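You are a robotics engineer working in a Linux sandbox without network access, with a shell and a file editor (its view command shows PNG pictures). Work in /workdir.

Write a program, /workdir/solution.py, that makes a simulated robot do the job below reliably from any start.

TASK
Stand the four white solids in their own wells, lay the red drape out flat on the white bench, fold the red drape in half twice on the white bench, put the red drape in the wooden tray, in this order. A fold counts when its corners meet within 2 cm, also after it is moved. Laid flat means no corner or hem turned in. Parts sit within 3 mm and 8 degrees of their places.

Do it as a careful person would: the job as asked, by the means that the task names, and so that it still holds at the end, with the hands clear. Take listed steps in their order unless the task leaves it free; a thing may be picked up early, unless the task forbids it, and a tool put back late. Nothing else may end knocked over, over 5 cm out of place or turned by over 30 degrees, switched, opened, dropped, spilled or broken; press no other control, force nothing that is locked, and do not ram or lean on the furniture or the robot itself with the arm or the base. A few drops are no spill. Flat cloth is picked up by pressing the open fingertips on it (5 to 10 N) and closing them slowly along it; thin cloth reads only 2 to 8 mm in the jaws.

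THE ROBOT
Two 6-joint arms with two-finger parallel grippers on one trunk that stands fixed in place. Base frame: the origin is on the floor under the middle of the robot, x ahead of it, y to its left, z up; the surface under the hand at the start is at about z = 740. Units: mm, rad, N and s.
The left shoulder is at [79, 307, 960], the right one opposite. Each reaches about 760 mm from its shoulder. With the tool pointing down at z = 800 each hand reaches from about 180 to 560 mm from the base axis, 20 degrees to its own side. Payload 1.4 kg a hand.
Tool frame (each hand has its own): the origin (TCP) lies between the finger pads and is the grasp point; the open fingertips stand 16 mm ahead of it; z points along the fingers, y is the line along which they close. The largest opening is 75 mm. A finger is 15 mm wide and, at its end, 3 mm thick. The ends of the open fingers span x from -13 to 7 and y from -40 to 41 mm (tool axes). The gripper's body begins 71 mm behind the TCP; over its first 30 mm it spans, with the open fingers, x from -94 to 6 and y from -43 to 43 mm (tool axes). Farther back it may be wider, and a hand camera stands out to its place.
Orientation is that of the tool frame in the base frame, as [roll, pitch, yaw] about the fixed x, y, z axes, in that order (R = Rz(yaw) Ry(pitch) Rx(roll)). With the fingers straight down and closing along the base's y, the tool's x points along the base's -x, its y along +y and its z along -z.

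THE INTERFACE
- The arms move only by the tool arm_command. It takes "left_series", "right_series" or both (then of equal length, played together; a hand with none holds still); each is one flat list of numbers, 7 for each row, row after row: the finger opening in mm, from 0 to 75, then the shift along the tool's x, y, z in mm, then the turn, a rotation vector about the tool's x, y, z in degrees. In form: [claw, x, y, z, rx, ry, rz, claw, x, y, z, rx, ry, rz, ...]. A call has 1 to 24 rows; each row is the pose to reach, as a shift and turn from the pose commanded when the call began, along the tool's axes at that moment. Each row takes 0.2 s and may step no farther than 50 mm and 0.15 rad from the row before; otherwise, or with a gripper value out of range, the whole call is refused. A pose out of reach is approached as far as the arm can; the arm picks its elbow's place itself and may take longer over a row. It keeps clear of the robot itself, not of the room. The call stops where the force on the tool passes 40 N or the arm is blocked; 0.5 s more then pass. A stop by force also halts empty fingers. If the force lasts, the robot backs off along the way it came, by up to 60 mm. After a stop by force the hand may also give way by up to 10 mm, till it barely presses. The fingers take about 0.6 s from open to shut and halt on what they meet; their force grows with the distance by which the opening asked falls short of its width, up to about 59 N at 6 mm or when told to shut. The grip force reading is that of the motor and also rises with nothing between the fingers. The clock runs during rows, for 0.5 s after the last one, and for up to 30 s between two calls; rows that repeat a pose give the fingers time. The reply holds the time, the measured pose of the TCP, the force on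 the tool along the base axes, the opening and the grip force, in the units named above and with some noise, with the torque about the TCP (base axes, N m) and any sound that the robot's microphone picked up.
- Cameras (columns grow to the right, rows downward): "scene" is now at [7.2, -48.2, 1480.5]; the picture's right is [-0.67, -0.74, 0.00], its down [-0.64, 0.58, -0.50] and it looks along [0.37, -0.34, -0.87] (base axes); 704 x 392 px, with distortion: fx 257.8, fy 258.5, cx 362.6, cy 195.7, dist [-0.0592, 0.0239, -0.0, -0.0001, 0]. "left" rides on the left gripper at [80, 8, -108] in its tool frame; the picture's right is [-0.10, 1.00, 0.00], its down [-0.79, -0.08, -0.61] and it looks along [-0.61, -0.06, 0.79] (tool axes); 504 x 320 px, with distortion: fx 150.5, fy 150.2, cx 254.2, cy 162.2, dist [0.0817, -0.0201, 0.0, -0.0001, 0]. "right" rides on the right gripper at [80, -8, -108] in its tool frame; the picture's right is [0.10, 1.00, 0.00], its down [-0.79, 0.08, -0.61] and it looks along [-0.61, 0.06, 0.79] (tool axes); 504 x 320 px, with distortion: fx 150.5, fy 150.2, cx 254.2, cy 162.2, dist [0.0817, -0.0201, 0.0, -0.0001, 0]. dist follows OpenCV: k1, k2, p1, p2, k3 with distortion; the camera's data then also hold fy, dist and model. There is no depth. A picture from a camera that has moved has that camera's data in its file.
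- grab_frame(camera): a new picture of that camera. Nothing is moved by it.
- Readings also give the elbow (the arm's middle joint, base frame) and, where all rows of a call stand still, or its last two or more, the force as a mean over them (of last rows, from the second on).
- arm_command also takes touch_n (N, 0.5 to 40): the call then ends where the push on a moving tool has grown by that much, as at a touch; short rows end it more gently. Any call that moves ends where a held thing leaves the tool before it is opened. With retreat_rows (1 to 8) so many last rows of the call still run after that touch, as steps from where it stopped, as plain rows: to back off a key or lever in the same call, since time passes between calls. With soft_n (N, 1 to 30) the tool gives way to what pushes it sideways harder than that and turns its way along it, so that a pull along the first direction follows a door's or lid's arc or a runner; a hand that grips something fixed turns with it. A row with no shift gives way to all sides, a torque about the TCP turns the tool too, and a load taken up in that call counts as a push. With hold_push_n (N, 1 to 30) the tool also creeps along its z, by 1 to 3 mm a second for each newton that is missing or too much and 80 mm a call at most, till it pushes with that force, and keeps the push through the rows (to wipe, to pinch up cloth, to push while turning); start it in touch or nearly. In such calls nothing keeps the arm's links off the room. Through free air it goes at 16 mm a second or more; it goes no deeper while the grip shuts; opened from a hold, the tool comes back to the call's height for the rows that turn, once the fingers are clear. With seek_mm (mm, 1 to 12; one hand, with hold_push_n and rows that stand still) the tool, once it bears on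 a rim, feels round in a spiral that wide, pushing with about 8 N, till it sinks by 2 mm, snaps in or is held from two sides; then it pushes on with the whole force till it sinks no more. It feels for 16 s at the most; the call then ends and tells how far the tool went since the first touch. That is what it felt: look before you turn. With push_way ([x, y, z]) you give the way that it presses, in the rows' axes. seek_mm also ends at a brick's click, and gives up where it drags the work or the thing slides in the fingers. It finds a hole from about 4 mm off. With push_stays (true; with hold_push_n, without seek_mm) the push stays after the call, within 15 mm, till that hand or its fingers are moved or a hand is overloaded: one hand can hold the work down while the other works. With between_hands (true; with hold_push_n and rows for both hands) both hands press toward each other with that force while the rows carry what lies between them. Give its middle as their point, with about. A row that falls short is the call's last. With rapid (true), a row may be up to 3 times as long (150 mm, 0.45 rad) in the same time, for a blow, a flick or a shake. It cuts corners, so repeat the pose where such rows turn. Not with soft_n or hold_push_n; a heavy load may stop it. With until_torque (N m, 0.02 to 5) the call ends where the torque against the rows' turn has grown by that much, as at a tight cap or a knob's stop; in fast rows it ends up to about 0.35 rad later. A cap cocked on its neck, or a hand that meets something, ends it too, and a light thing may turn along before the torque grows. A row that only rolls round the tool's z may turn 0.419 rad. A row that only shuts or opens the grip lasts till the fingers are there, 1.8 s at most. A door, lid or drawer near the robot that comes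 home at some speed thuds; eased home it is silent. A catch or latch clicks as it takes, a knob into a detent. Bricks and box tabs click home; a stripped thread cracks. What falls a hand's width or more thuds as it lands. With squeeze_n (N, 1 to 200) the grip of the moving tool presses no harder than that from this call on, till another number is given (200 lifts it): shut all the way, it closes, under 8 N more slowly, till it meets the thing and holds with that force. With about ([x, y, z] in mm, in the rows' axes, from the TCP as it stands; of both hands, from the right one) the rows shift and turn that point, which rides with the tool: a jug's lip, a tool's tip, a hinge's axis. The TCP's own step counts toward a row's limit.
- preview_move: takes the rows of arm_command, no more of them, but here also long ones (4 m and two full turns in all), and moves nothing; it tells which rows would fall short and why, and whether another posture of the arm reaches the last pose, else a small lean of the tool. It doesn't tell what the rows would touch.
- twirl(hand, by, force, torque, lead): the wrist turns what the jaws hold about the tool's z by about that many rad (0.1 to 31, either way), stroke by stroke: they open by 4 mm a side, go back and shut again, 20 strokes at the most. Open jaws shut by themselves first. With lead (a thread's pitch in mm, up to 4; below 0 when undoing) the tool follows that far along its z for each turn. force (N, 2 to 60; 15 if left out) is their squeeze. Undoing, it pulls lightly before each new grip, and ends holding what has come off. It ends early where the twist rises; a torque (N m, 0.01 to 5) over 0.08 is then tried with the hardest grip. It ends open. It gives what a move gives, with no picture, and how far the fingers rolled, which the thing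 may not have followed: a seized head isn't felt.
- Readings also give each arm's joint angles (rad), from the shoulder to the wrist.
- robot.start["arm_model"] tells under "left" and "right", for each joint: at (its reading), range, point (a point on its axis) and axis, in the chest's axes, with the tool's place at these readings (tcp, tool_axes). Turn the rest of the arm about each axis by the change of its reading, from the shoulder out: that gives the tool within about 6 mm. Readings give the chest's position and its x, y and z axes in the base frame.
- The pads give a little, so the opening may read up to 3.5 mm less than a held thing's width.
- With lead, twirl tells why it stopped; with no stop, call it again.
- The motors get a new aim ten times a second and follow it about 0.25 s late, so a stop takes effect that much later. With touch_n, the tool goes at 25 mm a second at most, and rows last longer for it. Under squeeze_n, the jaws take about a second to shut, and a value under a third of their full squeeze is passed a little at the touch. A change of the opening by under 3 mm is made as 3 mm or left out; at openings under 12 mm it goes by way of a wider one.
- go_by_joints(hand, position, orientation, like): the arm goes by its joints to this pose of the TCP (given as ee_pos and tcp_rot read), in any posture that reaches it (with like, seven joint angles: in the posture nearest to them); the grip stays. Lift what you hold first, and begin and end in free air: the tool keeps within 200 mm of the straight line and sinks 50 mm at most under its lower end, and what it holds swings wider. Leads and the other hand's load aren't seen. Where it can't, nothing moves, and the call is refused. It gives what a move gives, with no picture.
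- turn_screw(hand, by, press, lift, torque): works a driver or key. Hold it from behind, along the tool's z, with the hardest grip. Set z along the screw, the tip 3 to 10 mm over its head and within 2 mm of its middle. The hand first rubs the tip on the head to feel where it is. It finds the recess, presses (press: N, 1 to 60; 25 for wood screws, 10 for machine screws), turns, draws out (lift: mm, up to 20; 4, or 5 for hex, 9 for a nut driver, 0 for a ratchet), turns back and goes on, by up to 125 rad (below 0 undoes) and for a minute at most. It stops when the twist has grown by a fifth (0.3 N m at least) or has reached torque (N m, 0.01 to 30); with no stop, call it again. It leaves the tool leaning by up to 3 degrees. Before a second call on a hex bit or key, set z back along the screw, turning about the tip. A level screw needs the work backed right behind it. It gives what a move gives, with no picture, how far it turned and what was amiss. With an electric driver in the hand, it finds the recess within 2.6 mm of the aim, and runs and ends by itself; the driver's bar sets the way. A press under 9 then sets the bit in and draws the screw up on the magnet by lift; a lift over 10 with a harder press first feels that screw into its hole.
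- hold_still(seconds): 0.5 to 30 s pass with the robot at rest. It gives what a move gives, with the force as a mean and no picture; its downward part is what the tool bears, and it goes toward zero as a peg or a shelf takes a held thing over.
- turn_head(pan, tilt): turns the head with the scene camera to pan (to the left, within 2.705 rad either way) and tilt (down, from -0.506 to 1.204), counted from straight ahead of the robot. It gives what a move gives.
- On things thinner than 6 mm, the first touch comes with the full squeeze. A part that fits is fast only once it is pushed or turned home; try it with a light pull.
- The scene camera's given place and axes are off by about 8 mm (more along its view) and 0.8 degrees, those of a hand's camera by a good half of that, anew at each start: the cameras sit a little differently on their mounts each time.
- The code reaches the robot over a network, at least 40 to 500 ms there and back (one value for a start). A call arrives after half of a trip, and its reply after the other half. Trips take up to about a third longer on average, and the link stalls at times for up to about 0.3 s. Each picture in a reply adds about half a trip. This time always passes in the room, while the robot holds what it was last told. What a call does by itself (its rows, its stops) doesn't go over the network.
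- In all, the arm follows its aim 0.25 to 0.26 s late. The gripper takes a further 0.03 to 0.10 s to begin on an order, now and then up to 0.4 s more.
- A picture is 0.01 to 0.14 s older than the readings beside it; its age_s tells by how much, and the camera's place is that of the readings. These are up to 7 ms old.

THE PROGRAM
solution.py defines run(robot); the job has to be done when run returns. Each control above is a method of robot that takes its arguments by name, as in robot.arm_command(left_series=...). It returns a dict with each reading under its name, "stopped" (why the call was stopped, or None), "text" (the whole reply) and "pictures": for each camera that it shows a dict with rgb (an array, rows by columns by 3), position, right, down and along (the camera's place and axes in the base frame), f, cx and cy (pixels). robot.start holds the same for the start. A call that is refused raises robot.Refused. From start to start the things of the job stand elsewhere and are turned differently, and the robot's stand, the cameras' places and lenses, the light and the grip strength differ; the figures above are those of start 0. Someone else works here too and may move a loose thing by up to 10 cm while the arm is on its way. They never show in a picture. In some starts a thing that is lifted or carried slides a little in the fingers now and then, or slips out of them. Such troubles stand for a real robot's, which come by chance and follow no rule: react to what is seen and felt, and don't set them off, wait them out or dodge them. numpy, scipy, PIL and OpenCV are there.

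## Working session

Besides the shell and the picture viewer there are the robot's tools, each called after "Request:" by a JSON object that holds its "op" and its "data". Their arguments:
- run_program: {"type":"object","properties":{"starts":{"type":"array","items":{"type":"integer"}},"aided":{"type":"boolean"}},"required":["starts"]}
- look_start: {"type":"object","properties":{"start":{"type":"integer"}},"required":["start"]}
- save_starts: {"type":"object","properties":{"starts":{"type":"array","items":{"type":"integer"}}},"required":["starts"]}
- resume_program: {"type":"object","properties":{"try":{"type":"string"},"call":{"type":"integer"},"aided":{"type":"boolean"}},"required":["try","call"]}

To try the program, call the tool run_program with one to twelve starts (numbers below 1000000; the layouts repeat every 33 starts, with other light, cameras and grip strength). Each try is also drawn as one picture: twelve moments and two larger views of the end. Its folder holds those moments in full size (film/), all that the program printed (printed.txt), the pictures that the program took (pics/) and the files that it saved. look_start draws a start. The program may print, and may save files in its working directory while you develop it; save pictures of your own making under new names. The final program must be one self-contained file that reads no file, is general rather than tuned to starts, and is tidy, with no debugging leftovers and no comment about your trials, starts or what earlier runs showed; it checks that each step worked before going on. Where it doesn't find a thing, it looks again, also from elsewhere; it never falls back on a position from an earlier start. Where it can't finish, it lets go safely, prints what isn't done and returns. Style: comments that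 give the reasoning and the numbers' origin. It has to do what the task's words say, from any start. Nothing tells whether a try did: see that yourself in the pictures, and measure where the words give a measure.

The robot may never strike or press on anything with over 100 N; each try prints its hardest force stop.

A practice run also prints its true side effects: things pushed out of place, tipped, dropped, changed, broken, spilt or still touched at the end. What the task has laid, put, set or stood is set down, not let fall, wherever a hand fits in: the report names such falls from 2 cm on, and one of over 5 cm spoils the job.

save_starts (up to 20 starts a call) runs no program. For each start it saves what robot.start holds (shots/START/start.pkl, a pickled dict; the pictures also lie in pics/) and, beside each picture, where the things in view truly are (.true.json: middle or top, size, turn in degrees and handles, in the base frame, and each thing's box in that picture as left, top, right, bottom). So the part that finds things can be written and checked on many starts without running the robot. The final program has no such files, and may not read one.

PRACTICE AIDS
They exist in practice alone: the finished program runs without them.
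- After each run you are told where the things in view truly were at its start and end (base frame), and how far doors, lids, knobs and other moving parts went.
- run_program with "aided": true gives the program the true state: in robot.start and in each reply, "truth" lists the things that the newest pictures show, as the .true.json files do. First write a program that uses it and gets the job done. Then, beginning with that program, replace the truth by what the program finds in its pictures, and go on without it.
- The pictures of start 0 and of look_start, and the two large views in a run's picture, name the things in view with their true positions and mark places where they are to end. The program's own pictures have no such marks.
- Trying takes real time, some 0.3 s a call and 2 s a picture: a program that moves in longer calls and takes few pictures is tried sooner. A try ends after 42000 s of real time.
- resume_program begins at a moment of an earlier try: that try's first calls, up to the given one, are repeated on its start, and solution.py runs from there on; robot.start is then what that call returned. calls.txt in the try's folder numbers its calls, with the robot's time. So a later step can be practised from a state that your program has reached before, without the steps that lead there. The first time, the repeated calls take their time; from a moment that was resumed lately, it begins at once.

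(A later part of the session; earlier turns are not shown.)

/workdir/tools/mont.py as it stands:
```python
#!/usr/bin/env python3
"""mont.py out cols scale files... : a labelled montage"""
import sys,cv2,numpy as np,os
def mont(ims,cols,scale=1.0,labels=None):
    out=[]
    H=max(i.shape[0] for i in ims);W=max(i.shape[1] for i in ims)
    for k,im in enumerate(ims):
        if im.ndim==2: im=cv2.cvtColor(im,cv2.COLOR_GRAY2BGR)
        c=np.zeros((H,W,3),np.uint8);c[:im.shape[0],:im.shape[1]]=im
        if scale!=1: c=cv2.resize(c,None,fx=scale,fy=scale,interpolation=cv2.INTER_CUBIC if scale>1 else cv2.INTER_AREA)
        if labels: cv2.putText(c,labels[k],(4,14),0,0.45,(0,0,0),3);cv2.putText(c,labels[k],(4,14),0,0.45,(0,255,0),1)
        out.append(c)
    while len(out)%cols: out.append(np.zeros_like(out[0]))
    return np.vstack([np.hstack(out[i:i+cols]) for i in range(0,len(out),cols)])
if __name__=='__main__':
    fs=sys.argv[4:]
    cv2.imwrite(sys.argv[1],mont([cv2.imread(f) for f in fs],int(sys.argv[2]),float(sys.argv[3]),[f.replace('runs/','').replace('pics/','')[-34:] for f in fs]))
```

```bash
cd /workdir; cat src/20_motion.py
```

```text
# -------------------------------------------------------------------- motion

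# The joints are springs (N m per rad) with dry friction: each comes to rest
# short of its aim by DEAD_BAND, half the width of its hysteresis loop.
STIFFNESS = np.array([80.0, 80.0, 80.0, 10.0, 10.0, 10.0])
DEAD_BAND = np.radians([0.3, 1.45, 1.0, 0.8, 0.65, 0.55])
# Behind the motor, each link trails by the play of its gear.
GEAR_PLAY = np.radians([0.14, 0.08, 0.04, 0.04, 0.07, 0.08])
JITTER = np.radians(0.15)  # the scatter of where a joint comes to rest
ROW_MM, ROW_RAD, CALL_ROWS = 48.0, 0.145, 24  # just inside arm_command's limits
ARMS_APART = 25.0  # each arm may trail its command by some 10 mm
DETOURS = sorted(itertools.product(range(0, 121, 20), range(-60, 121, 20)), key=lambda d: np.hypot(*d))
LIFT = 95.0  # how far a hand comes straight down and goes straight up
CLEAR_Z = BENCH_Z + 115  # a hand above this passes over everything on the bench


def spread_over(knots, count, way=None):
    """So many even steps through knots that lie so far along a way; the first knot is left out."""
    way = np.arange(len(knots)) if way is None else way
    return np.array([np.interp(np.linspace(0, way[-1], count + 1)[1:], way, k) for k in np.transpose(knots)]).T


class Arm:
    """One arm: what it was told, what it reads, and how its readings err."""

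    def __init__(self, hand, reading):
        self.hand, self.shoulder = hand, SHOULDER[hand]
        self.ahead = inverse(hand, self.shoulder + [300, 0, -100], tool_turn(0))
        self.set_error(np.zeros(12))
        self.wall = level(0), 1000.0  # the way to the wall behind the bench and its distance, once they are known
        self.update(reading)
        self.told, self.claw = self.read, OPEN  # the pose that the next rows count from
        self.forget_aim()

    def forget_aim(self):
        self.drag = np.zeros(6)  # the way that each joint last moved, -1 to 1
        self.aim = self.q        # the true joint angles that are aimed at
        self.push = np.zeros(3)  # the force that the tool is asked to exert
        self.trim = np.zeros(6)  # what settling has added to the command

    def set_error(self, error):
        """Six joint offsets, then a shift and a turn of the whole arm.

        The shift is counted at a tool ahead of the shoulder, where it is least.
        """
        self.error, self.offset, self.turn = error, error[:6], turn_matrix(error[9:])
        read, true = (forward(self.hand, self.ahead + d)[0] for d in (0, self.offset))
        self.shift = read + error[6:9] - self.turn @ true

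    def tool(self, q):
        """The true pose of the tool at true joint angles."""
        p, R = forward(self.hand, q)
        return self.turn @ p + self.shift, self.turn @ R

    def joints(self, p, R):
        return inverse(self.hand, (p - self.shift) @ self.turn, self.turn.T @ R)

    def update(self, reading):
        turn = Rotation.from_euler("xyz", reading[self.hand + "_tcp_rot"]).as_matrix()
        self.read = (np.array(reading[self.hand + "_ee_pos"], float), turn)
        self.width = float(reading[self.hand + "_width"])
        self.force = np.array(reading[self.hand + "_contact_force"], float)

    @property
    def q(self):
        return inverse(self.hand, *self.read) + self.offset - GEAR_PLAY * self.drag

    @property
    def pose(self):
        return self.tool(self.q)

    @property
    def goal(self):
        return self.tool(self.aim)

    def leeways(self, p, R):
        """About the radians left to the joint stops, to singular elbow, wrist and shoulder, to robot, wall and bench."""
        q = self.joints(p, R)
        short = norm(self.tool(q)[0] - p) if q[2] <= ELBOW_STRAIGHT else 0.0
        centres, radii = p + OPEN_HAND[:, :3] @ R.T, OPEN_HAND[:, 3]
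        # Within 0.35 rad of a straight elbow, its friction alone reads as 40 N and stops the arm.
        return np.append(np.minimum(q - self.offset - Q_LOW, Q_HIGH + self.offset - q),
                         [0.5 * (q[2] - ELBOW_STRAIGHT - 0.35) - short / 100, 1.25 - abs(q[4] - np.pi / 2),
                          (norm((p - R @ HAND - self.shoulder)[:2]) - 45) / 300,
                          (body_gap(self.hand, q - self.offset) - 10) / 150,
                          (self.wall[1] - centres @ self.wall[0] - radii).min() / 200,
                          (centres[:, 2] - radii - BENCH_Z)[BEHIND_FINGERS].min() / 70])

    def leeway(self, p, R):
        return self.leeways(p, R).min()

    def line(self, p, R=None, step=30.0, rows=1, start=None):
        """Joint rows that take the tool along a straight line."""
        p0, R0 = start or self.goal
        turn = turn_vector(R0.T @ (R0 if R is None else R))
        n = int(np.ceil(max(rows, norm(p - p0) / step, norm(turn) * 280 / step)))
        return [self.joints(p0 + t * (p - p0), R0 @ turn_matrix(t * turn))
                for t in np.arange(1, n + 1) / n]

    def swing(self, p, R, floor=CLEAR_Z, step=40.0):
        """Joint rows to a pose: by the joints, but over floor and round the robot itself."""
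        def cleared(q):
            place, turn = self.tool(q)
            lowest = (place[2] + OPEN_HAND[:, :3] @ turn[2] - OPEN_HAND[:, 3]).min()
            place = place + max(0.0, floor - lowest) * UP
            out = level(heading(place - self.shoulder))
            for rise, away in DETOURS:
                if self.leeway(place + rise * UP + away * out, turn) > enough:
                    return self.joints(place + rise * UP + away * out, turn)
            return q

        enough = min(0.08, self.leeway(p, R), self.leeway(*self.goal)) - 0.01
        end = self.joints(p, R)
        knots = np.array([self.aim, *map(cleared, np.linspace(self.aim, end, 25)), end])
        poses = [self.tool(q) for q in knots]
        way = np.cumsum([0] + [max(norm(b[0] - a[0]), 300 * norm(turn_vector(a[1].T @ b[1])), 1e-3)
                               for a, b in zip(poses, poses[1:])])
        self.trim = np.zeros(6)
        return spread_over(knots, int(np.ceil(way[-1] / step)), way)

    def order(self, q, push):
        """The pose to command so that the joints come to q and the tool exerts push."""
        self.drag = np.clip(self.drag + (q - self.aim) / 0.002, -1, 1)
        self.aim, self.push = q, push
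        points, _, p, _ = chain(self.hand, q)
        band = DEAD_BAND.copy()
        # The shoulder's friction grows with its load, so with the wrist's reach.
        band[1] *= 0.55 + 0.45 * norm((points[3] - points[1])[:2]) / 380
        spring = jacobian(self.hand, q)[:3].T @ push / 1000 / STIFFNESS
        told = q - self.offset + self.drag * (band + GEAR_PLAY) + spring + self.trim
        told[2] = max(told[2], ELBOW_STRAIGHT + 0.1)
        return forward(self.hand, np.clip(told, Q_LOW + 0.04, Q_HIGH - 0.04))

    def make_up(self):
        """Add to the command what each joint still lacks, where that is more than its jitter."""
        lack = self.aim - self.q
        matters = abs(lack) > JITTER + GEAR_PLAY
        # A joint that has gone too far must cross its dead band again, and then tends to jump.
        back = matters & (lack * self.drag < 0)
        self.trim += matters * lack - back * np.sign(lack) * 2 * JITTER
        self.drag = np.where(matters, np.sign(lack), self.drag)


def in_short_rows(tracks):
    """The same tracks, with rows put in wherever a step is longer than arm_command takes."""
    rows = {arm: [arm.told] for arm in tracks}
    for poses in zip(*tracks.values()):
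        steps = [(p - old[-1][0], turn_vector(old[-1][1].T @ R), claw)
                 for (p, R, claw), old in zip(poses, rows.values())]
        parts = int(max(max(norm(shift) / ROW_MM, norm(turn) / ROW_RAD) for shift, turn, _ in steps)) + 1
        for (shift, turn, claw), old in zip(steps, rows.values()):
            p, R = old[-1][:2]
            old += [(p + t * shift, R @ turn_matrix(t * turn), claw) for t in np.arange(1, parts + 1) / parts]
    return {arm: old[1:] for arm, old in rows.items()}


class Rig:
    """The robot with its two arms."""

    def __init__(self, robot):
        self.robot = robot
        self.left, self.right = self.arms = [Arm(hand, robot.start) for hand in SIDE]
        self.reply = robot.start

    def note(self, reply):
        self.reply = reply
        for arm in self.arms:
            arm.update(reply)

    def wait(self, seconds):
        self.note(self.robot.hold_still(seconds=seconds))

    def play(self, paths, claw=None, push=(0, 0, 0), rest=2):
        """Run joint rows ({arm: rows}) while the opening and the push ramp to new values, for all or by arm.

        The wrists need two rows of rest to catch up.
        """
        n = max(len(path) for path in paths.values())
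        tracks = {arm: [] for arm in paths}
        for arm, path in paths.items():
            claw0, push0 = arm.claw, arm.push
            claw1, push1 = (value[arm] if isinstance(value, dict) else value for value in (claw, push))
            claw1 = claw0 if claw1 is None else claw1
            for t, q in zip(np.arange(1, n + 1) / n, spread_over([arm.aim, *path], n)):
                pose = arm.order(q, push0 + t * (np.asarray(push1) - push0))
                opening = claw0 + t * (claw1 - claw0)
                # To narrow openings the fingers go by way of a wider one, which would ruck the cloth up.
                tracks[arm].append((*pose, opening * (opening > 13)))
            tracks[arm] += tracks[arm][-1:] * rest
        self.follow(tracks)

    def follow(self, tracks):
        """Command poses ({arm: [(place, turn, opening)]}), call after call.

        A joint that sticks in its dead band can stop a call as blocked, and a change in a pinched
        fold as a lost load. These are worth going on after, as is a joint that grazes its end.
        """
        stops = 0
        while any(tracks.values()):
            tracks = in_short_rows(tracks)
            done = min(CALL_ROWS, *map(len, tracks.values()))
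            series = {}
            for arm, track in tracks.items():
                p0, R0 = arm.told
                series[arm.hand + "_series"] = [
                    float(x) for p, R, claw in track[:done]
                    for x in (np.clip(claw, 0, OPEN), *(R0.T @ (p - p0)), *np.degrees(turn_vector(R0.T @ R)))]
            self.note(self.robot.arm_command(**series))
            short = re.search(".*out of reach.*", self.reply["text"])
            trouble = self.reply["stopped"] or (short and short[0])
            if trouble:
                print("  !", trouble[:150], [a.width for a in tracks])  # dev
                row = re.search(r"row (\d+)", trouble)
                done, stops = min(done, int(row[1])) if row else done, stops + 1 + ("outside" in trouble)
            for arm, track in tracks.items():
                arm.told, arm.claw = track[done - 1][:2], track[done - 1][2]
                if trouble:
                    self.resync(arm)
            if trouble and (stops > 3 or not re.search("blocked|left the|at its end|this posture", trouble)):
                for arm in tracks:
                    arm.forget_aim()
                raise Stopped(trouble)
            tracks = {arm: track[done - bool(trouble and not short):] for arm, track in tracks.items()}

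    def resync(self, arm):
        """Make the commanded pose known again by commanding the present one in the base frame."""
        p, R = arm.told = arm.read
        try:
            self.note(self.robot.go_by_joints(
                hand=arm.hand, position=p.tolist(),
                orientation=Rotation.from_matrix(R).as_euler("xyz").tolist(),
                like=list(self.reply[arm.hand + "_joint angles"])))
        except self.robot.Refused as refusal:
            print("The commanded pose is taken from the reading:", refusal)

    def move(self, arm, p, R=None, step=30.0, **options):
        self.play({arm: arm.line(p, R, step)}, **options)

    def stay(self, arms, rows, **options):
        """Rows in which only the opening or the push changes."""
        self.play({arm: [arm.aim] * rows for arm in arms}, **options)

    def settle(self, arms, within=2.5, tries=3):
        """Correct the command till the tools read within so many mm of their goals."""
        for _ in range(tries):
            off = [arm for arm in arms if norm(arm.pose[0] - arm.goal[0]) > within]
            if not off:
                return
            for arm in off:
                arm.make_up()
            self.stay(off, 2, rest=0)

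    def travel(self, arm, p, R, floor=CLEAR_Z, **options):
        self.travel_all({arm: (p, R)}, floor, **options)

    def travel_all(self, poses, floor=CLEAR_Z, **options):
        """Swing arms to poses ({arm: pose}), bowing outward or one after the other if that keeps them apart."""
        def gaps(rows):
            return np.array([arms_gap(*(dict(zip(rows, row)).get(arm, arm.aim) for arm in self.arms))
                             for row in zip(*rows.values())])

        paths = {arm: [arm.aim, *arm.swing(*pose, floor)] for arm, pose in poses.items()}
        n, choices = max(map(len, paths.values())) - 1, []
        bow = np.outer(np.minimum(1, 2 * np.sin(np.linspace(0, np.pi, n + 1)[1:])), [-1, 0, 0, 0, 0, 0])
        enough = min(ARMS_APART, *gaps({arm: (path[0], path[-1]) for arm, path in paths.items()})) - 2
        for aside, late in itertools.product((0.0, 0.15, 0.3, 0.5, 0.7), (None, *paths)[:2 * len(paths) - 1]):
            rows = {arm: spread_over(path, n) + aside * bow for arm, path in paths.items()}
            if aside and min(arm.leeway(*arm.tool(q)) for arm in rows for q in rows[arm]) < 0:
                continue
            if late:
                rows = {arm: np.pad(rows[arm], [(n, 0) if arm is late else (0, n), (0, 0)], "edge") for arm in rows}
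            choices.append((gaps(rows).min(), rows))
            if choices[-1][0] > enough:
                break
        self.play(max(choices, key=first)[1], **options)

    def let_go(self, arms, claw):
        """Ease the push, open and rise from where the hands truly are."""
        poses = {arm: arm.pose for arm in arms}
        for arm in arms:
            arm.trim = np.zeros(6)
        self.play({arm: arm.line(*pose) for arm, pose in poses.items()}, rest=1)
        self.stay(arms, 3, claw=claw, rest=1)
        self.play({arm: arm.line(p + np.clip(CLEAR_Z + 45 - p[2], 0, LIFT) * UP, step=12)
                   for arm, (p, _) in poses.items()})

    def back_off(self, arms):
        """After a stop: take the hands a little up and toward their shoulders, as far as they go."""
        for arm in arms:
            arm.forget_aim()
            try:
                back = at_height(arm.shoulder - arm.goal[0], 0)
                self.move(arm, arm.goal[0] + (norm(back) - 300) / 5 * unit(back) + 40 * UP, step=20)
            except Stopped as trouble:
                print(f"The {arm.hand} hand is held up: {trouble}")

    def park(self, arms, tries=4):
        """Swing arms, folded short, to their own sides, out of the scene camera's way."""
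        poses = {}
        for arm in arms:
            yaw = -SIDE[arm.hand] * np.radians(118)
            place = arm.shoulder + 210 * level(yaw) + 20 * UP
            if norm(arm.goal[0] - place) > 30:
                poses[arm] = place, tool_turn(yaw)
        try:
            if poses:
                self.travel_all(poses)
        except Stopped:
            if tries == 1:
                raise
            self.back_off(poses)
            self.park(arms, tries - 1)
```

```bash
cd /workdir; cat src/50_cell.py; cat tools/r.sh tools/l.sh tools/b.sh tools/first.py tools/cells.py
```

```text
# ------------------------------------------------------------------- survey

LEANS = sorted(np.radians(np.arange(-55, 56, 5)), key=abs)
EASY = 0.25  # the least ease at which a grip is tried


def find_bench(views, middle, yaws):
    """The bench's top, searched for round a guess of its middle."""
    cells = np.mgrid[-90:91:5, -210:211:5, 0:1].reshape(3, -1).T
    best = -np.inf, None
    for yaw in yaws:
        bench, shifts = BENCH.at(at_height(middle, BENCH.p[2]), rz(yaw)), cells @ rz(yaw).T
        scores = solid_score(bench, views, shifts=shifts, blur=1.2)
        if scores.max() > best[0]:
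            best = scores.max(), bench.at(bench.p + shifts[scores.argmax()])
    return fit_solid(best[1], views, spread=(15, 15, 0, 0, 0, 0.05), reaches=(2, 2))


def find_furnishing(view):
    """The holder, the tray and the board in a scene view; None for what it doesn't show."""
    wood, bare = (from_above(view, m, HOLDER.p[2]) for m in (view.wood, view.white & (view.grey > 0.45)))
    holder, holder_seen = find_square(HOLDER, wood - bare, bare - 2 * wood)
    wood[holder.gap(MAP + holder.p * UP) < 30] = 0
    tray, tray_seen = find_square(TRAY, wood - bare / 2, -wood)
    blue = from_above(view, view.blue, BOARD.p[2])
    board, board_seen = find_square(BOARD, blue, -blue)
    # The robot may hide most of the tray, and the solids half of the board.
    return (holder if holder_seen > 0.5 else None, tray if tray_seen > 0.04 else None,
            board if board_seen > 0.15 else None)


def find_heap(view):
    """A box round the drape, as an obstacle; None if the view doesn't show it."""
    red = np.uint8(from_above(view, view.red, BENCH_Z + 15) > 0.5)
    count, labels, stats, _ = cv2.connectedComponentsWithStats(cv2.morphologyEx(red, cv2.MORPH_OPEN, disc(3)))
    if count < 2:
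        return None
    cells = MAP[labels == 1 + stats[1:, cv2.CC_STAT_AREA].argmax()]
    middle, (across, length), angle = cv2.minAreaRect(cells[:, :2].copy())
    # Its skirts are low, so the box is a little smaller than its outline.
    box = Prism("drape", 4, 0.85 * across, 65.0, top=65.0, length=0.85 * length)
    return box.at(at_height(middle, box.rest_z), rz(np.radians(angle)))


def room_round(thing, others):
    """The least gap, seen from above, between a thing and the others; below zero where they overlap."""
    def beyond(a, b):
        return (((b.place(b.corners) - a.p) @ a.R @ a.faces.T).min(0) - a.depths).max()

    return min(max(beyond(thing, other), beyond(other, thing)) for other in others)


def spread_out(arm, poses, count):
    """So many of the poses, as unlike in their joint angles as can be, in a short order."""
    joints = np.array([arm.joints(*pose) for pose in poses]).reshape(-1, 6)
    weighted = joints * [1.5, 1, 1, 1, 1, 0.7]
    chosen = [0][:len(poses)]
    while len(chosen) < min(count, len(poses)):
        chosen.append(norm(weighted[:, None] - weighted[chosen]).min(1).argmax())
    return [poses[i] for i in sorted(chosen, key=lambda i: joints[i, 5], reverse=arm.aim[5] > 0)]


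class Handle:
    """A grip on the holder or the tray: the fingertips' place and the hand's yaw in the thing's axes."""

    def __init__(self, point, yaw, width):
        self.point, self.yaw, self.width, self.opening = point, yaw, width, width + 24

    def pose(self, thing, lean):
        R = tool_turn(thing.yaw + self.yaw, lean)
        return thing.place(self.point) - TIP * R[2, 2] * UP, R


class Cell(Rig):
    """The robot with its cameras, and what it knows of the bench."""

    def __init__(self, robot):
        super().__init__(robot)
        self.cameras = {arm: Camera(arm.hand, robot.start, arm) for arm in self.arms}
        self.cameras[None] = Camera("scene", robot.start)
        self.holder = self.tray = self.board = self.bench = self.heap = None
        self.solids, self.seated, self.vacated = {}, set(), []
        self.homes = {}  # where the things stood that have been shifted out of the way
        self.first_glance = None
        self.chance = np.random.default_rng(0)

    def look(self, arm=None):
        """A view from an arm's hand, or from the head."""
        camera = self.cameras[arm]
        return View(camera, self.robot.grab_frame(camera=camera.name)["pictures"][camera.name])

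    def wall_gap(self, centres, radii):
        """Clearance of balls from the bench's back edge, where the wall is."""
        return (self.bench.across / 2 - (centres - self.bench.p) @ self.bench.R[:, 0] - radii).min()

    def edge_gap(self, points):
        """How far points lie inside the bench's outline."""
        return (self.bench.depths - (points - self.bench.p) @ self.bench.R @ self.bench.faces.T).min(-1)

    def nearest_arm(self, p):
        return min(self.arms, key=lambda arm: norm(p - arm.shoulder))

    def obstacles(self, but=None):
        things = [self.holder, self.tray, self.board, self.heap, *self.solids.values()]
        return [thing for thing in things if thing and (not but or thing.name != but.name)]

    def ease(self, arm, p, R, balls, obstacles):
        """The least margin of a pose and of the way up from it: 0 for none, near 1 for ample."""
        if R[2, 2] > -0.4 or norm(p - arm.shoulder) > 780:
            return -9.0
        margin = arm.leeway(p, R) / 0.2
        if margin > 0:
            centres, radii = p + balls[:, :3] @ R.T, balls[:, 3]
            # The farther back on the hand, the less exactly its place is known.
            ample = 6 + 0.08 * norm(balls[:, :3])
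            margin = min(1.0, margin, arm.leeway(p + LIFT * UP, R) / 0.2, self.wall_gap(centres, radii) / 40,
                         ((centres[:, 2] - BENCH_Z - radii) / ample).min())
            for thing in obstacles:
                gap = ((thing.gap(centres) - radii) / ample).min()
                margin = min(margin, 0.8 + gap / 5 if thing is self.heap else gap)  # the drape may be brushed
        # Of equals, take an upright hand with its wrist little rolled.
        return margin - 0.3 * (1 + R[2, 2]) - 0.02 * abs(arm.joints(p, R)[5])

    def viewpoints(self, arm, target, nearest, count):
        """Poses in free air that show target above the fingertips, from as near as the arm gets."""
        azimuth, poses = heading(target - arm.shoulder), []
        for distance in np.linspace(nearest, 480, 1500):
            lean, slant, roll, aside, more = self.chance.uniform(
                [-0.15, -0.45, -1.5, -0.2, 0], [0.75, 0.45, 1.5, 0.2, 70])
            R = rz(azimuth) @ ry(-lean) @ rx(slant) @ tool_turn(roll)
            p = target - R @ ((distance + more) * unit([-0.29, aside, 1]) + self.cameras[arm].mount[0])
            centres, radii = p + OPEN_HAND[:, :3] @ R.T, OPEN_HAND[:, 3]
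            if ((centres[:, 2] - radii).min() > CLEAR_Z and self.wall_gap(centres, radii) > 90
                    and arm.leeway(p, R) > 0.1):
                poses.append((p, R))
                if len(poses) == 5 * count:
                    break
        return spread_out(arm, poses, count)

    def inspect(self, arm, target, nearest, count):
        """Views of target from several sides."""
        views = []
        self.park([other for other in self.arms if other is not arm])
        for pose in self.viewpoints(arm, target, nearest, count):
            try:
                self.travel(arm, *pose, claw=OPEN, rest=3)
            except Stopped as trouble:
                print(f"Looking from where the {arm.hand} arm stopped: {trouble}")
            views.append(self.look(arm))
        return views

    def overview(self):
        """Scene views, with the head turned if need be, till holder, tray and board are found."""
        pan, tilt = self.robot.start["head pan, tilt"]
        views, things = [], [None] * 3
        for turn in (0.0, 0.45, -0.45):
            if turn:
                self.note(self.robot.turn_head(pan=pan + turn, tilt=tilt))
            views.append(self.look())
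            things = [old or new for old, new in zip(things, find_furnishing(views[-1]))]
            if all(things):
                self.holder, self.tray, self.board = things
                return views
        raise Failed("the holder, the tray and the parts board are not all to be seen")

    def survey(self):
        """Find the furnishing and calibrate the cameras and arms on it."""
        self.park(self.arms)
        views = self.overview()
        self.holder = with_wells_turned_right(self.holder, views)
        # The board and the tray stand toward the bench's two ends, along its front.
        back = heading(self.board.p - self.tray.p) - np.pi / 2
        self.bench = find_bench(views, (self.board.p + self.tray.p) / 2 + 190 * level(back),
                                back + np.radians(np.arange(-22, 22)))
        for arm in self.arms:
            arm.wall = self.bench.R[:, 0], self.bench.R[:, 0] @ self.bench.p + self.bench.across / 2
        for arm in (self.right, self.left):
            targets = sorted([(self.holder.p, 230), (self.tray.p, 340)],
                             key=lambda target: norm(target[0] - arm.shoulder))
            for target, count in zip(targets, (5, 4)):
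                views += self.inspect(arm, *target, count)
        calibrate(views, [self.holder, self.tray])
        self.bench = find_bench(views, self.bench.p, self.bench.yaw + np.radians([-1, 0, 1]))
        self.first_glance = self.glance()

    def refind(self, thing, view, hiding=()):
        """Take the holder's or the tray's pose from a view, if that shows it."""
        seated = [self.solids[name] for name in self.seated]
        found = refind_wood(thing, view, seated + list(hiding))
        if found:
            self.note_moved(thing, found)
        return bool(found)

    def note_moved(self, thing, to):
        for name in self.seated if thing is self.holder else ():
            self.solids[name] = self.solids[name].within(thing.p, thing.R).carried_by(to.p, to.R)
        thing.p, thing.R = to.p, to.R

    def glance(self):
        """A view from the head with the arms out of the way; notes what has been moved."""
        self.park(self.arms)
        view = self.look()
        for arm in self.arms:
            view.mask_arm(arm)
        self.heap = find_heap(view)
        for thing in (self.holder, self.tray):
            found = refind_wood(thing, view, [self.solids[name] for name in self.seated])
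            if found and norm(found.p - thing.p) > 12:
                self.note_moved(thing, found)
        return view

    def neighbours(self, thing):
        """What stays where it is when the holder or the tray is shifted."""
        return [other for other in self.obstacles(but=thing) if thing.gap(at_height(other.p, thing.p[2])) > 0]

    def handles(self, thing):
        """Where the holder or the tray can be gripped, in its own axes: fingertip place, yaw, width."""
        sides = np.arange(4) * np.pi / 2
        if thing is self.tray:
            walls = [(rz(side) @ [along, 137, -2], side, 5.0) for side in sides for along in range(-105, 106, 35)]
        else:
            # The wall between an empty well and the outside, or a seated solid that can't turn in its well.
            walls = [(centre + rz(side) @ [0, 29, -10], side, 16.0)
                     for name, (centre, _) in WELLS.items() if name not in self.seated
                     for side in sides if centre @ rz(side)[:, 1] > 0]
            walls += [(WELLS[shape.name][0] + 10 * UP, yaw, shape.across)
                      for shape in (CUBE, HEXAGON) if shape.name in self.seated
                      for yaw in np.arange(shape.sides // 2) * 2 * np.pi / shape.sides]
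        return [Handle(point, yaw + flip, width) for point, yaw, width in walls for flip in (0, np.pi)]

    def shift_plan(self, thing, goal):
        """The ease, arm, handle and lean of the easiest way to slide the holder or the tray to goal."""
        best, fixed = (-np.inf,), self.neighbours(thing)
        for arm, handle in itertools.product(self.arms, self.handles(thing)):
            balls = hand_balls(handle.opening)
            balls = balls[balls[:, 2] < 0]  # the fingertips go into the thing
            near = [other for other in self.obstacles() if other is thing or other.gap(thing.place(handle.point)) > 0]
            lever = norm(np.cross(thing.R @ handle.point, unit(goal.p - thing.p)))
            for lean in LEANS:
                ease = np.inf
                for body, obstacles in ((thing, near), (goal, fixed), (goal.at((thing.p + goal.p) / 2), fixed)):
                    if ease > best[0]:
                        ease = min(ease, self.ease(arm, *handle.pose(body, lean), balls, obstacles) - lever / 600)
                best = max(best, (ease, arm, handle, lean), key=first)
        return best

    def shift(self, thing, goal):
        """Slide the holder or the tray along the bench to goal."""
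        self.homes.setdefault(thing.name, thing.at(thing.p))
        # Far out, the soft arm cannot make small corrections, so less is asked with each try.
        for within in (12, 16, 24, 32, 38):
            if norm(thing.p - goal.p) < within and abs(wrap(thing.yaw - goal.yaw)) < 0.15:
                return
            ease, arm, handle, lean = self.shift_plan(thing, goal)
            print("shift", thing.name, (goal.p - thing.p)[:2], round(np.degrees(wrap(goal.yaw - thing.yaw))), "%.2f" % ease, arm.hand, handle.point, handle.width, round(np.degrees(lean)), "call", SPY[0].calls)  # dev
            if ease < -0.1:
                break
            try:
                self.slide(thing, goal, arm, handle, lean)
            except Stopped as trouble:
                print(f"Shifting the {thing.name} was stopped: {trouble}")
                self.let_go([arm], handle.opening)
                self.glance()
        raise Failed(f"the {thing.name} could not be shifted")

    def slide(self, thing, goal, arm, handle, lean):
        """One try at shifting; it ends early if the thing is not where it was."""
        self.park([other for other in self.arms if other is not arm])
        self.travel(arm, *handle.pose(thing.raised(LIFT), lean), claw=handle.opening, rest=3)
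        before = thing.p
        if not self.refind(thing, self.look(arm)) or norm(thing.p - before) > 20:
            self.refind(thing, self.glance())
            if norm(thing.p - before) > 12:
                return
            self.travel(arm, *handle.pose(thing.raised(LIFT), lean), rest=0)
        self.move(arm, *handle.pose(thing.raised(28), lean), step=15)
        self.settle([arm])
        self.move(arm, *handle.pose(thing, lean), step=6, rest=1)
        self.stay([arm], 4, claw=0.0)
        print("   width", arm.width)  # dev
        if abs(arm.width - handle.width) < 3 + 0.3 * handle.width:
            held = thing.within(*arm.pose)
            self.move(arm, *handle.pose(goal.raised(1), lean), step=8)
            self.settle([arm], within=6)
            if arm.width > handle.width / 4:
                self.note_moved(thing, goal.at(at_height(held.carried_by(*arm.pose).p, thing.p[2])))
        self.let_go([arm], handle.opening - 8)
        if not self.refind(thing, self.look(arm)):
            self.refind(thing, self.glance())
#!/bin/bash
# r.sh N... : outcome lines of runs
cd /workdir; for n in "$@"; do for d in runs/${n}_*; do echo "== $d lays $(grep -c '   stretch' $d/log.txt) strokes $(grep -c '   ironed' $d/log.txt) looks $(grep -c '^DRAPE spread' $d/log.txt)"; grep -E "^RESULT|^real|Error|again|anew|Giving|Letting|^  !|^DONE|does not|Putting" $d/log.txt | sed 's/RESULT //; s/\. / /g; s/\.\]/]/g; s/  */ /g; s/; the commanded.*//' | cut -c1-140; done; done; date
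#!/bin/bash
# l.sh N [pattern]: compact log lines of a run
cd /workdir; for d in runs/${1}_*; do echo "== $d"; grep -E "${2:-^T |RESULT|quad|flaw|stroked|misses|stretch|Error|anew|again|^  !|^real}" $d/log.txt | sed 's/\. / /g; s/\.\]/]/g; s/  */ /g; s/array//g; s/\[ /[/g; s/ \]/]/g; s/RESULT/R/' | cut -c1-175; done; date
#!/bin/bash
# b.sh [extra files]: concatenates src/NN_*.py and the extras into solution.py
cd /workdir; python3 - "$@" <<'P'
import sys,glob
fs=sorted(glob.glob('src/[0-9]*.py'))+['src/'+a for a in sys.argv[1:]]
s='\n\n\n'.join(open(f).read().strip('\n') for f in fs)+'\n'
if len(sys.argv)==1: s=''.join(l for l in s.splitlines(True) if not l.rstrip().endswith('# dev'))
compile(s,'solution.py','exec');open('solution.py','w').write(s);print(len(s.splitlines()),'lines')
P
date
"""first.py runs...: the heap with the first pinches, above the result of the first lay"""
import sys,re
exec(open('/workdir/tools/lib.py').read())
px=200; tiles=[]
for d in sorted(sum([glob.glob('/workdir/runs/%s_start*'%r) for r in sys.argv[1:]],[])):
    fs=sorted(glob.glob(d+'/dbg_*spread.pkl'),key=lambda f:int(f.split('_')[-2])); t=open(d+'/log.txt').read().split('DRAPE spread')
    if len(fs)<2: continue
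    ims=[]; k=pickle.load(open(fs[0].replace('dbg','keep').replace('_spread',''),'rb')); B=k['things']['bench']['R']
    for n,(f,half) in enumerate(zip(fs,(150,250))):
        v,_,_,T=load_dbg(f); o=np.array(T['red drape']['own_corners'],float); P=Outline(v).points; c=(P.max(0)+P.min(0))/2; R=B if n==0 else np.eye(3)
        g=np.linspace(half,-half,px); G=np.dstack([*np.meshgrid(g,g,indexing='ij'),np.zeros((px,px))])@R.T+c
        im=np.uint8(np.clip(sample(v.colour,v.project(G))[...,::-1],0,1.15)**.8*225).copy()
        at=lambda p: tuple(int(x) for x in (((c-at_height(p,c[2]))@R)[[1,0]]/half+1)*px/2)
        for i,p in enumerate(o): cv2.circle(im,at(p),2,[(0,255,0),(255,0,0),(0,255,255),(255,255,0)][i],-1)
        if n==0:
            for m in re.finditer(r'agreement \S+ (\w+) \[\s*(\S+)\s+(\S+?)\s*\] \[\s*(\S+)',t[1]):
                p=np.array([float(m[2]),float(m[3]),0]); w=level(np.radians(float(m[4])+90)); w*=np.sign(w@(at_height(c,0)-p)+60*w@B[:,0]); cv2.circle(im,at(p),3,(0,0,0),1); cv2.line(im,at(p),at(p-54*w),(0,0,0),1)
            cv2.putText(im,d.split('/')[-1].replace('_start','/')+' '+' '.join(re.findall(r'widths (\[.*?\])',t[1])).replace(' ',''),(2,11),0,.38,(0,90,0))
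        ims.append(im)
    tiles.append(np.vstack(ims))
cv2.imwrite('/workdir/v/a.png',mont(tiles,8))
"""cell_of(layout): a Cell with the true furnishing and the solids seated; draw(cells): plan pictures"""
exec(open('/workdir/tools/lib.py').read())
KNOWN=pickle.load(open('/workdir/tools/known.pkl','rb'))
KNOWN[4]['parts board']=dict(centre=[559,122,747],yaw=45)
for s,y in ((8,240),(13,140),(14,140),(15,140),(28,240)): KNOWN[s]['white bench']=dict(top=[496,y,740],yaw=90)
class R0: pass
class _S: calls=0
SPY=[_S]
def cell_of(s):
    r=R0(); r.start=pickle.load(open(f'/workdir/shots/{s}/start.pkl','rb')); c=Cell(r); T=KNOWN[s]
    f=lambda sh,n: sh.at(at_height(T[n]['centre'],sh.p[2]),rz(np.radians(T[n]['yaw'])))
    c.holder,c.tray,c.board=f(HOLDER,'wooden holder'),f(TRAY,'wooden tray'),f(BOARD,'parts board')
    b=T['white bench']; c.bench=BENCH.at(b['top'],rz(np.radians(b['yaw']-90)))
    for sh in SOLIDS: c.solids[sh.name]=seated_pose(sh,c.holder); c.seated.add(sh.name)
    return c
def plan_picture(c,extra=(),lines=(),k=0.3):
    im=np.full((int(1150*k),int(1700*k),3),255,np.uint8)
    px=lambda P: np.int32(np.c_[(850-np.reshape(P,(-1,3))[:,1])*k,(1000-np.reshape(P,(-1,3))[:,0])*k])
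    box=lambda t,col,w=1: cv2.polylines(im,[px(t.place(t.corners[:t.sides]))],True,col,w,cv2.LINE_AA)
    cv2.fillPoly(im,[px([[-80,-410,0],[150,-410,0],[150,410,0],[-80,410,0]])],(220,220,220))
    for t,col in ((c.bench,(0,0,0)),(c.holder,(0,140,220)),(c.tray,(0,140,220)),(c.board,(220,100,0))): box(t,col)
    for t,col in extra: box(t,col)
    for P in lines: cv2.polylines(im,[px(P)],False,(200,0,200),1,cv2.LINE_AA)
    return im
```

```bash
cd /workdir; python3 tools/first.py 151; cat tools/lib.py | head -60; cat tools/seq.py; cat tools/sub.py
```

```text
"""Loads the src modules for offline work."""
import glob,pickle,sys,json,time
sys.path.insert(0,'/workdir/tools')
from mont import mont
for _f in sorted(glob.glob('/workdir/src/[0-9]*.py')): exec(compile(open(_f).read(),_f,'exec'))
np.set_printoptions(precision=2,suppress=True,linewidth=170)
def bgr(v,scale=1):
    im=(np.clip(v.colour[...,::-1]*215,0,255)).astype(np.uint8)
    return cv2.resize(im,None,fx=scale,fy=scale,interpolation=cv2.INTER_CUBIC) if scale!=1 else im.copy()
def dots(im,uv,scale=1,col=(0,255,0),r=1):
    for u in np.asarray(uv).reshape(-1,2):
        if abs(u).max()<5000: cv2.circle(im,tuple(int(round(16*((x+.5)*scale-.5))) for x in u),int(16*r),col,-1,cv2.LINE_AA,4)
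    return im
def load_survey(f):
    st,out=pickle.load(open(f,'rb'))
    arms={h:Arm(h,st) for h in SIDE};cams={h:Camera(h,st,arms.get(h)) for h in ('scene','left','right')}
    V=[];T={t['name']:t for t in st['truth']}
    for o in out:
        if o['cam'] in arms: arms[o['cam']].drag=o['drag'];arms[o['cam']].width=75
        V.append(View(cams[o['cam']],o['pic']));T.update(o['truth'])
    return V,T,arms,cams

SHAPES={s.name:s for s in (CUBE,HEXAGON,CYLINDER,BALL,HOLDER,TRAY,BOARD)}
def show(*a,**k): pass
def miss(*a): return ''
def load_dbg(f):
    d=pickle.load(open(f,'rb')); v=View.__new__(View); v.__dict__.update(d['view']); v.colour=v.colour.astype(np.float32); v.grey=v.colour.mean(2); v.bench=v.open&v.white&(v.grey>0.38)
    return v,[SHAPES[n].at(p,R) for n,p,R in d['things'] if n in SHAPES],d['points'],d['truth']
"""seq.py px run starts...: one row of top views per start, labelled with the action that followed"""
import sys,re
exec(open('/workdir/tools/lib.py').read())
px,half=int(sys.argv[1]),270; rows=[]
for s in sys.argv[3:]:
    d='/workdir/runs/%s_start%s'%(sys.argv[2],s); ims=[]; parts=open(d+'/log.txt').read().split('DRAPE spread')[1:]
    for k,f in enumerate(sorted(glob.glob(d+'/dbg_*spread.pkl'),key=lambda f:int(f.split('_')[-2]))):
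        v,_,_,T=load_dbg(f); o=np.array(T['red drape']['own_corners'],float) if 'red drape' in T else []
        P=Outline(v).points; c=(P.max(0)+P.min(0))/2
        g=np.linspace(half,-half,px); G=np.dstack([*np.meshgrid(g,g,indexing='ij'),np.zeros((px,px))])+c
        im=np.uint8(np.clip(sample(v.colour,v.project(G))[...,::-1],0,1.15)**.8*225).copy()
        at=lambda p: tuple(int(x) for x in ((c[:2]-p[:2])[[1,0]]/half+1)*px/2)
        for i,p in enumerate(o): cv2.circle(im,at(p),2,[(0,255,0),(255,0,0),(0,255,255),(255,255,0)][i],-1)
        t=parts[k].split('RESULT flat')[0] if k<len(parts) else ''
        for m in re.finditer(r'agreement \S+ (\w+) \[\s*(\S+)\s+(\S+?)\s*\] \[\s*(\S+)',t):
            p=np.array([float(m[2]),float(m[3])]); w=level(np.radians(float(m[4])+90))[:2]; cv2.circle(im,at(p),4,(0,0,0),1); cv2.line(im,at(p-20*w),at(p+20*w),(0,0,0),1)
        act="iron" if 'ironed' in t else 'HEM' if 'T set' in t else 'out' if 'stretch' in t else '-'
        cv2.putText(im,'%s/%s %s %s'%(s,f.split('_')[-2],act,' '.join(re.findall(r'widths (\[.*?\])',t)).replace(' ','')),(2,11),0,.38,(0,90,0)); ims.append(im)
    rows.append(ims)
n=min(8,max(map(len,rows))); rows=[r[i:i+n] for r in rows for i in range(0,len(r),n)]
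cv2.imwrite('/workdir/v/a.png',np.vstack([np.hstack(r+[np.zeros((px,px,3),np.uint8)]*(n-len(r))) for r in rows]))
def sub(f,a,b):
    f='/workdir/src/'+f
    s=open(f).read(); assert s.count(a)==1,(f,a,s.count(a)); open(f,'w').write(s.replace(a,b))
def between(f,a,b,new):
    p='/workdir/src/'+f; s=open(p).read(); i=s.index(a); j=s.index(b,i) if b else len(s)
    open(p,'w').write(s[:i]+new+s[j:])
```

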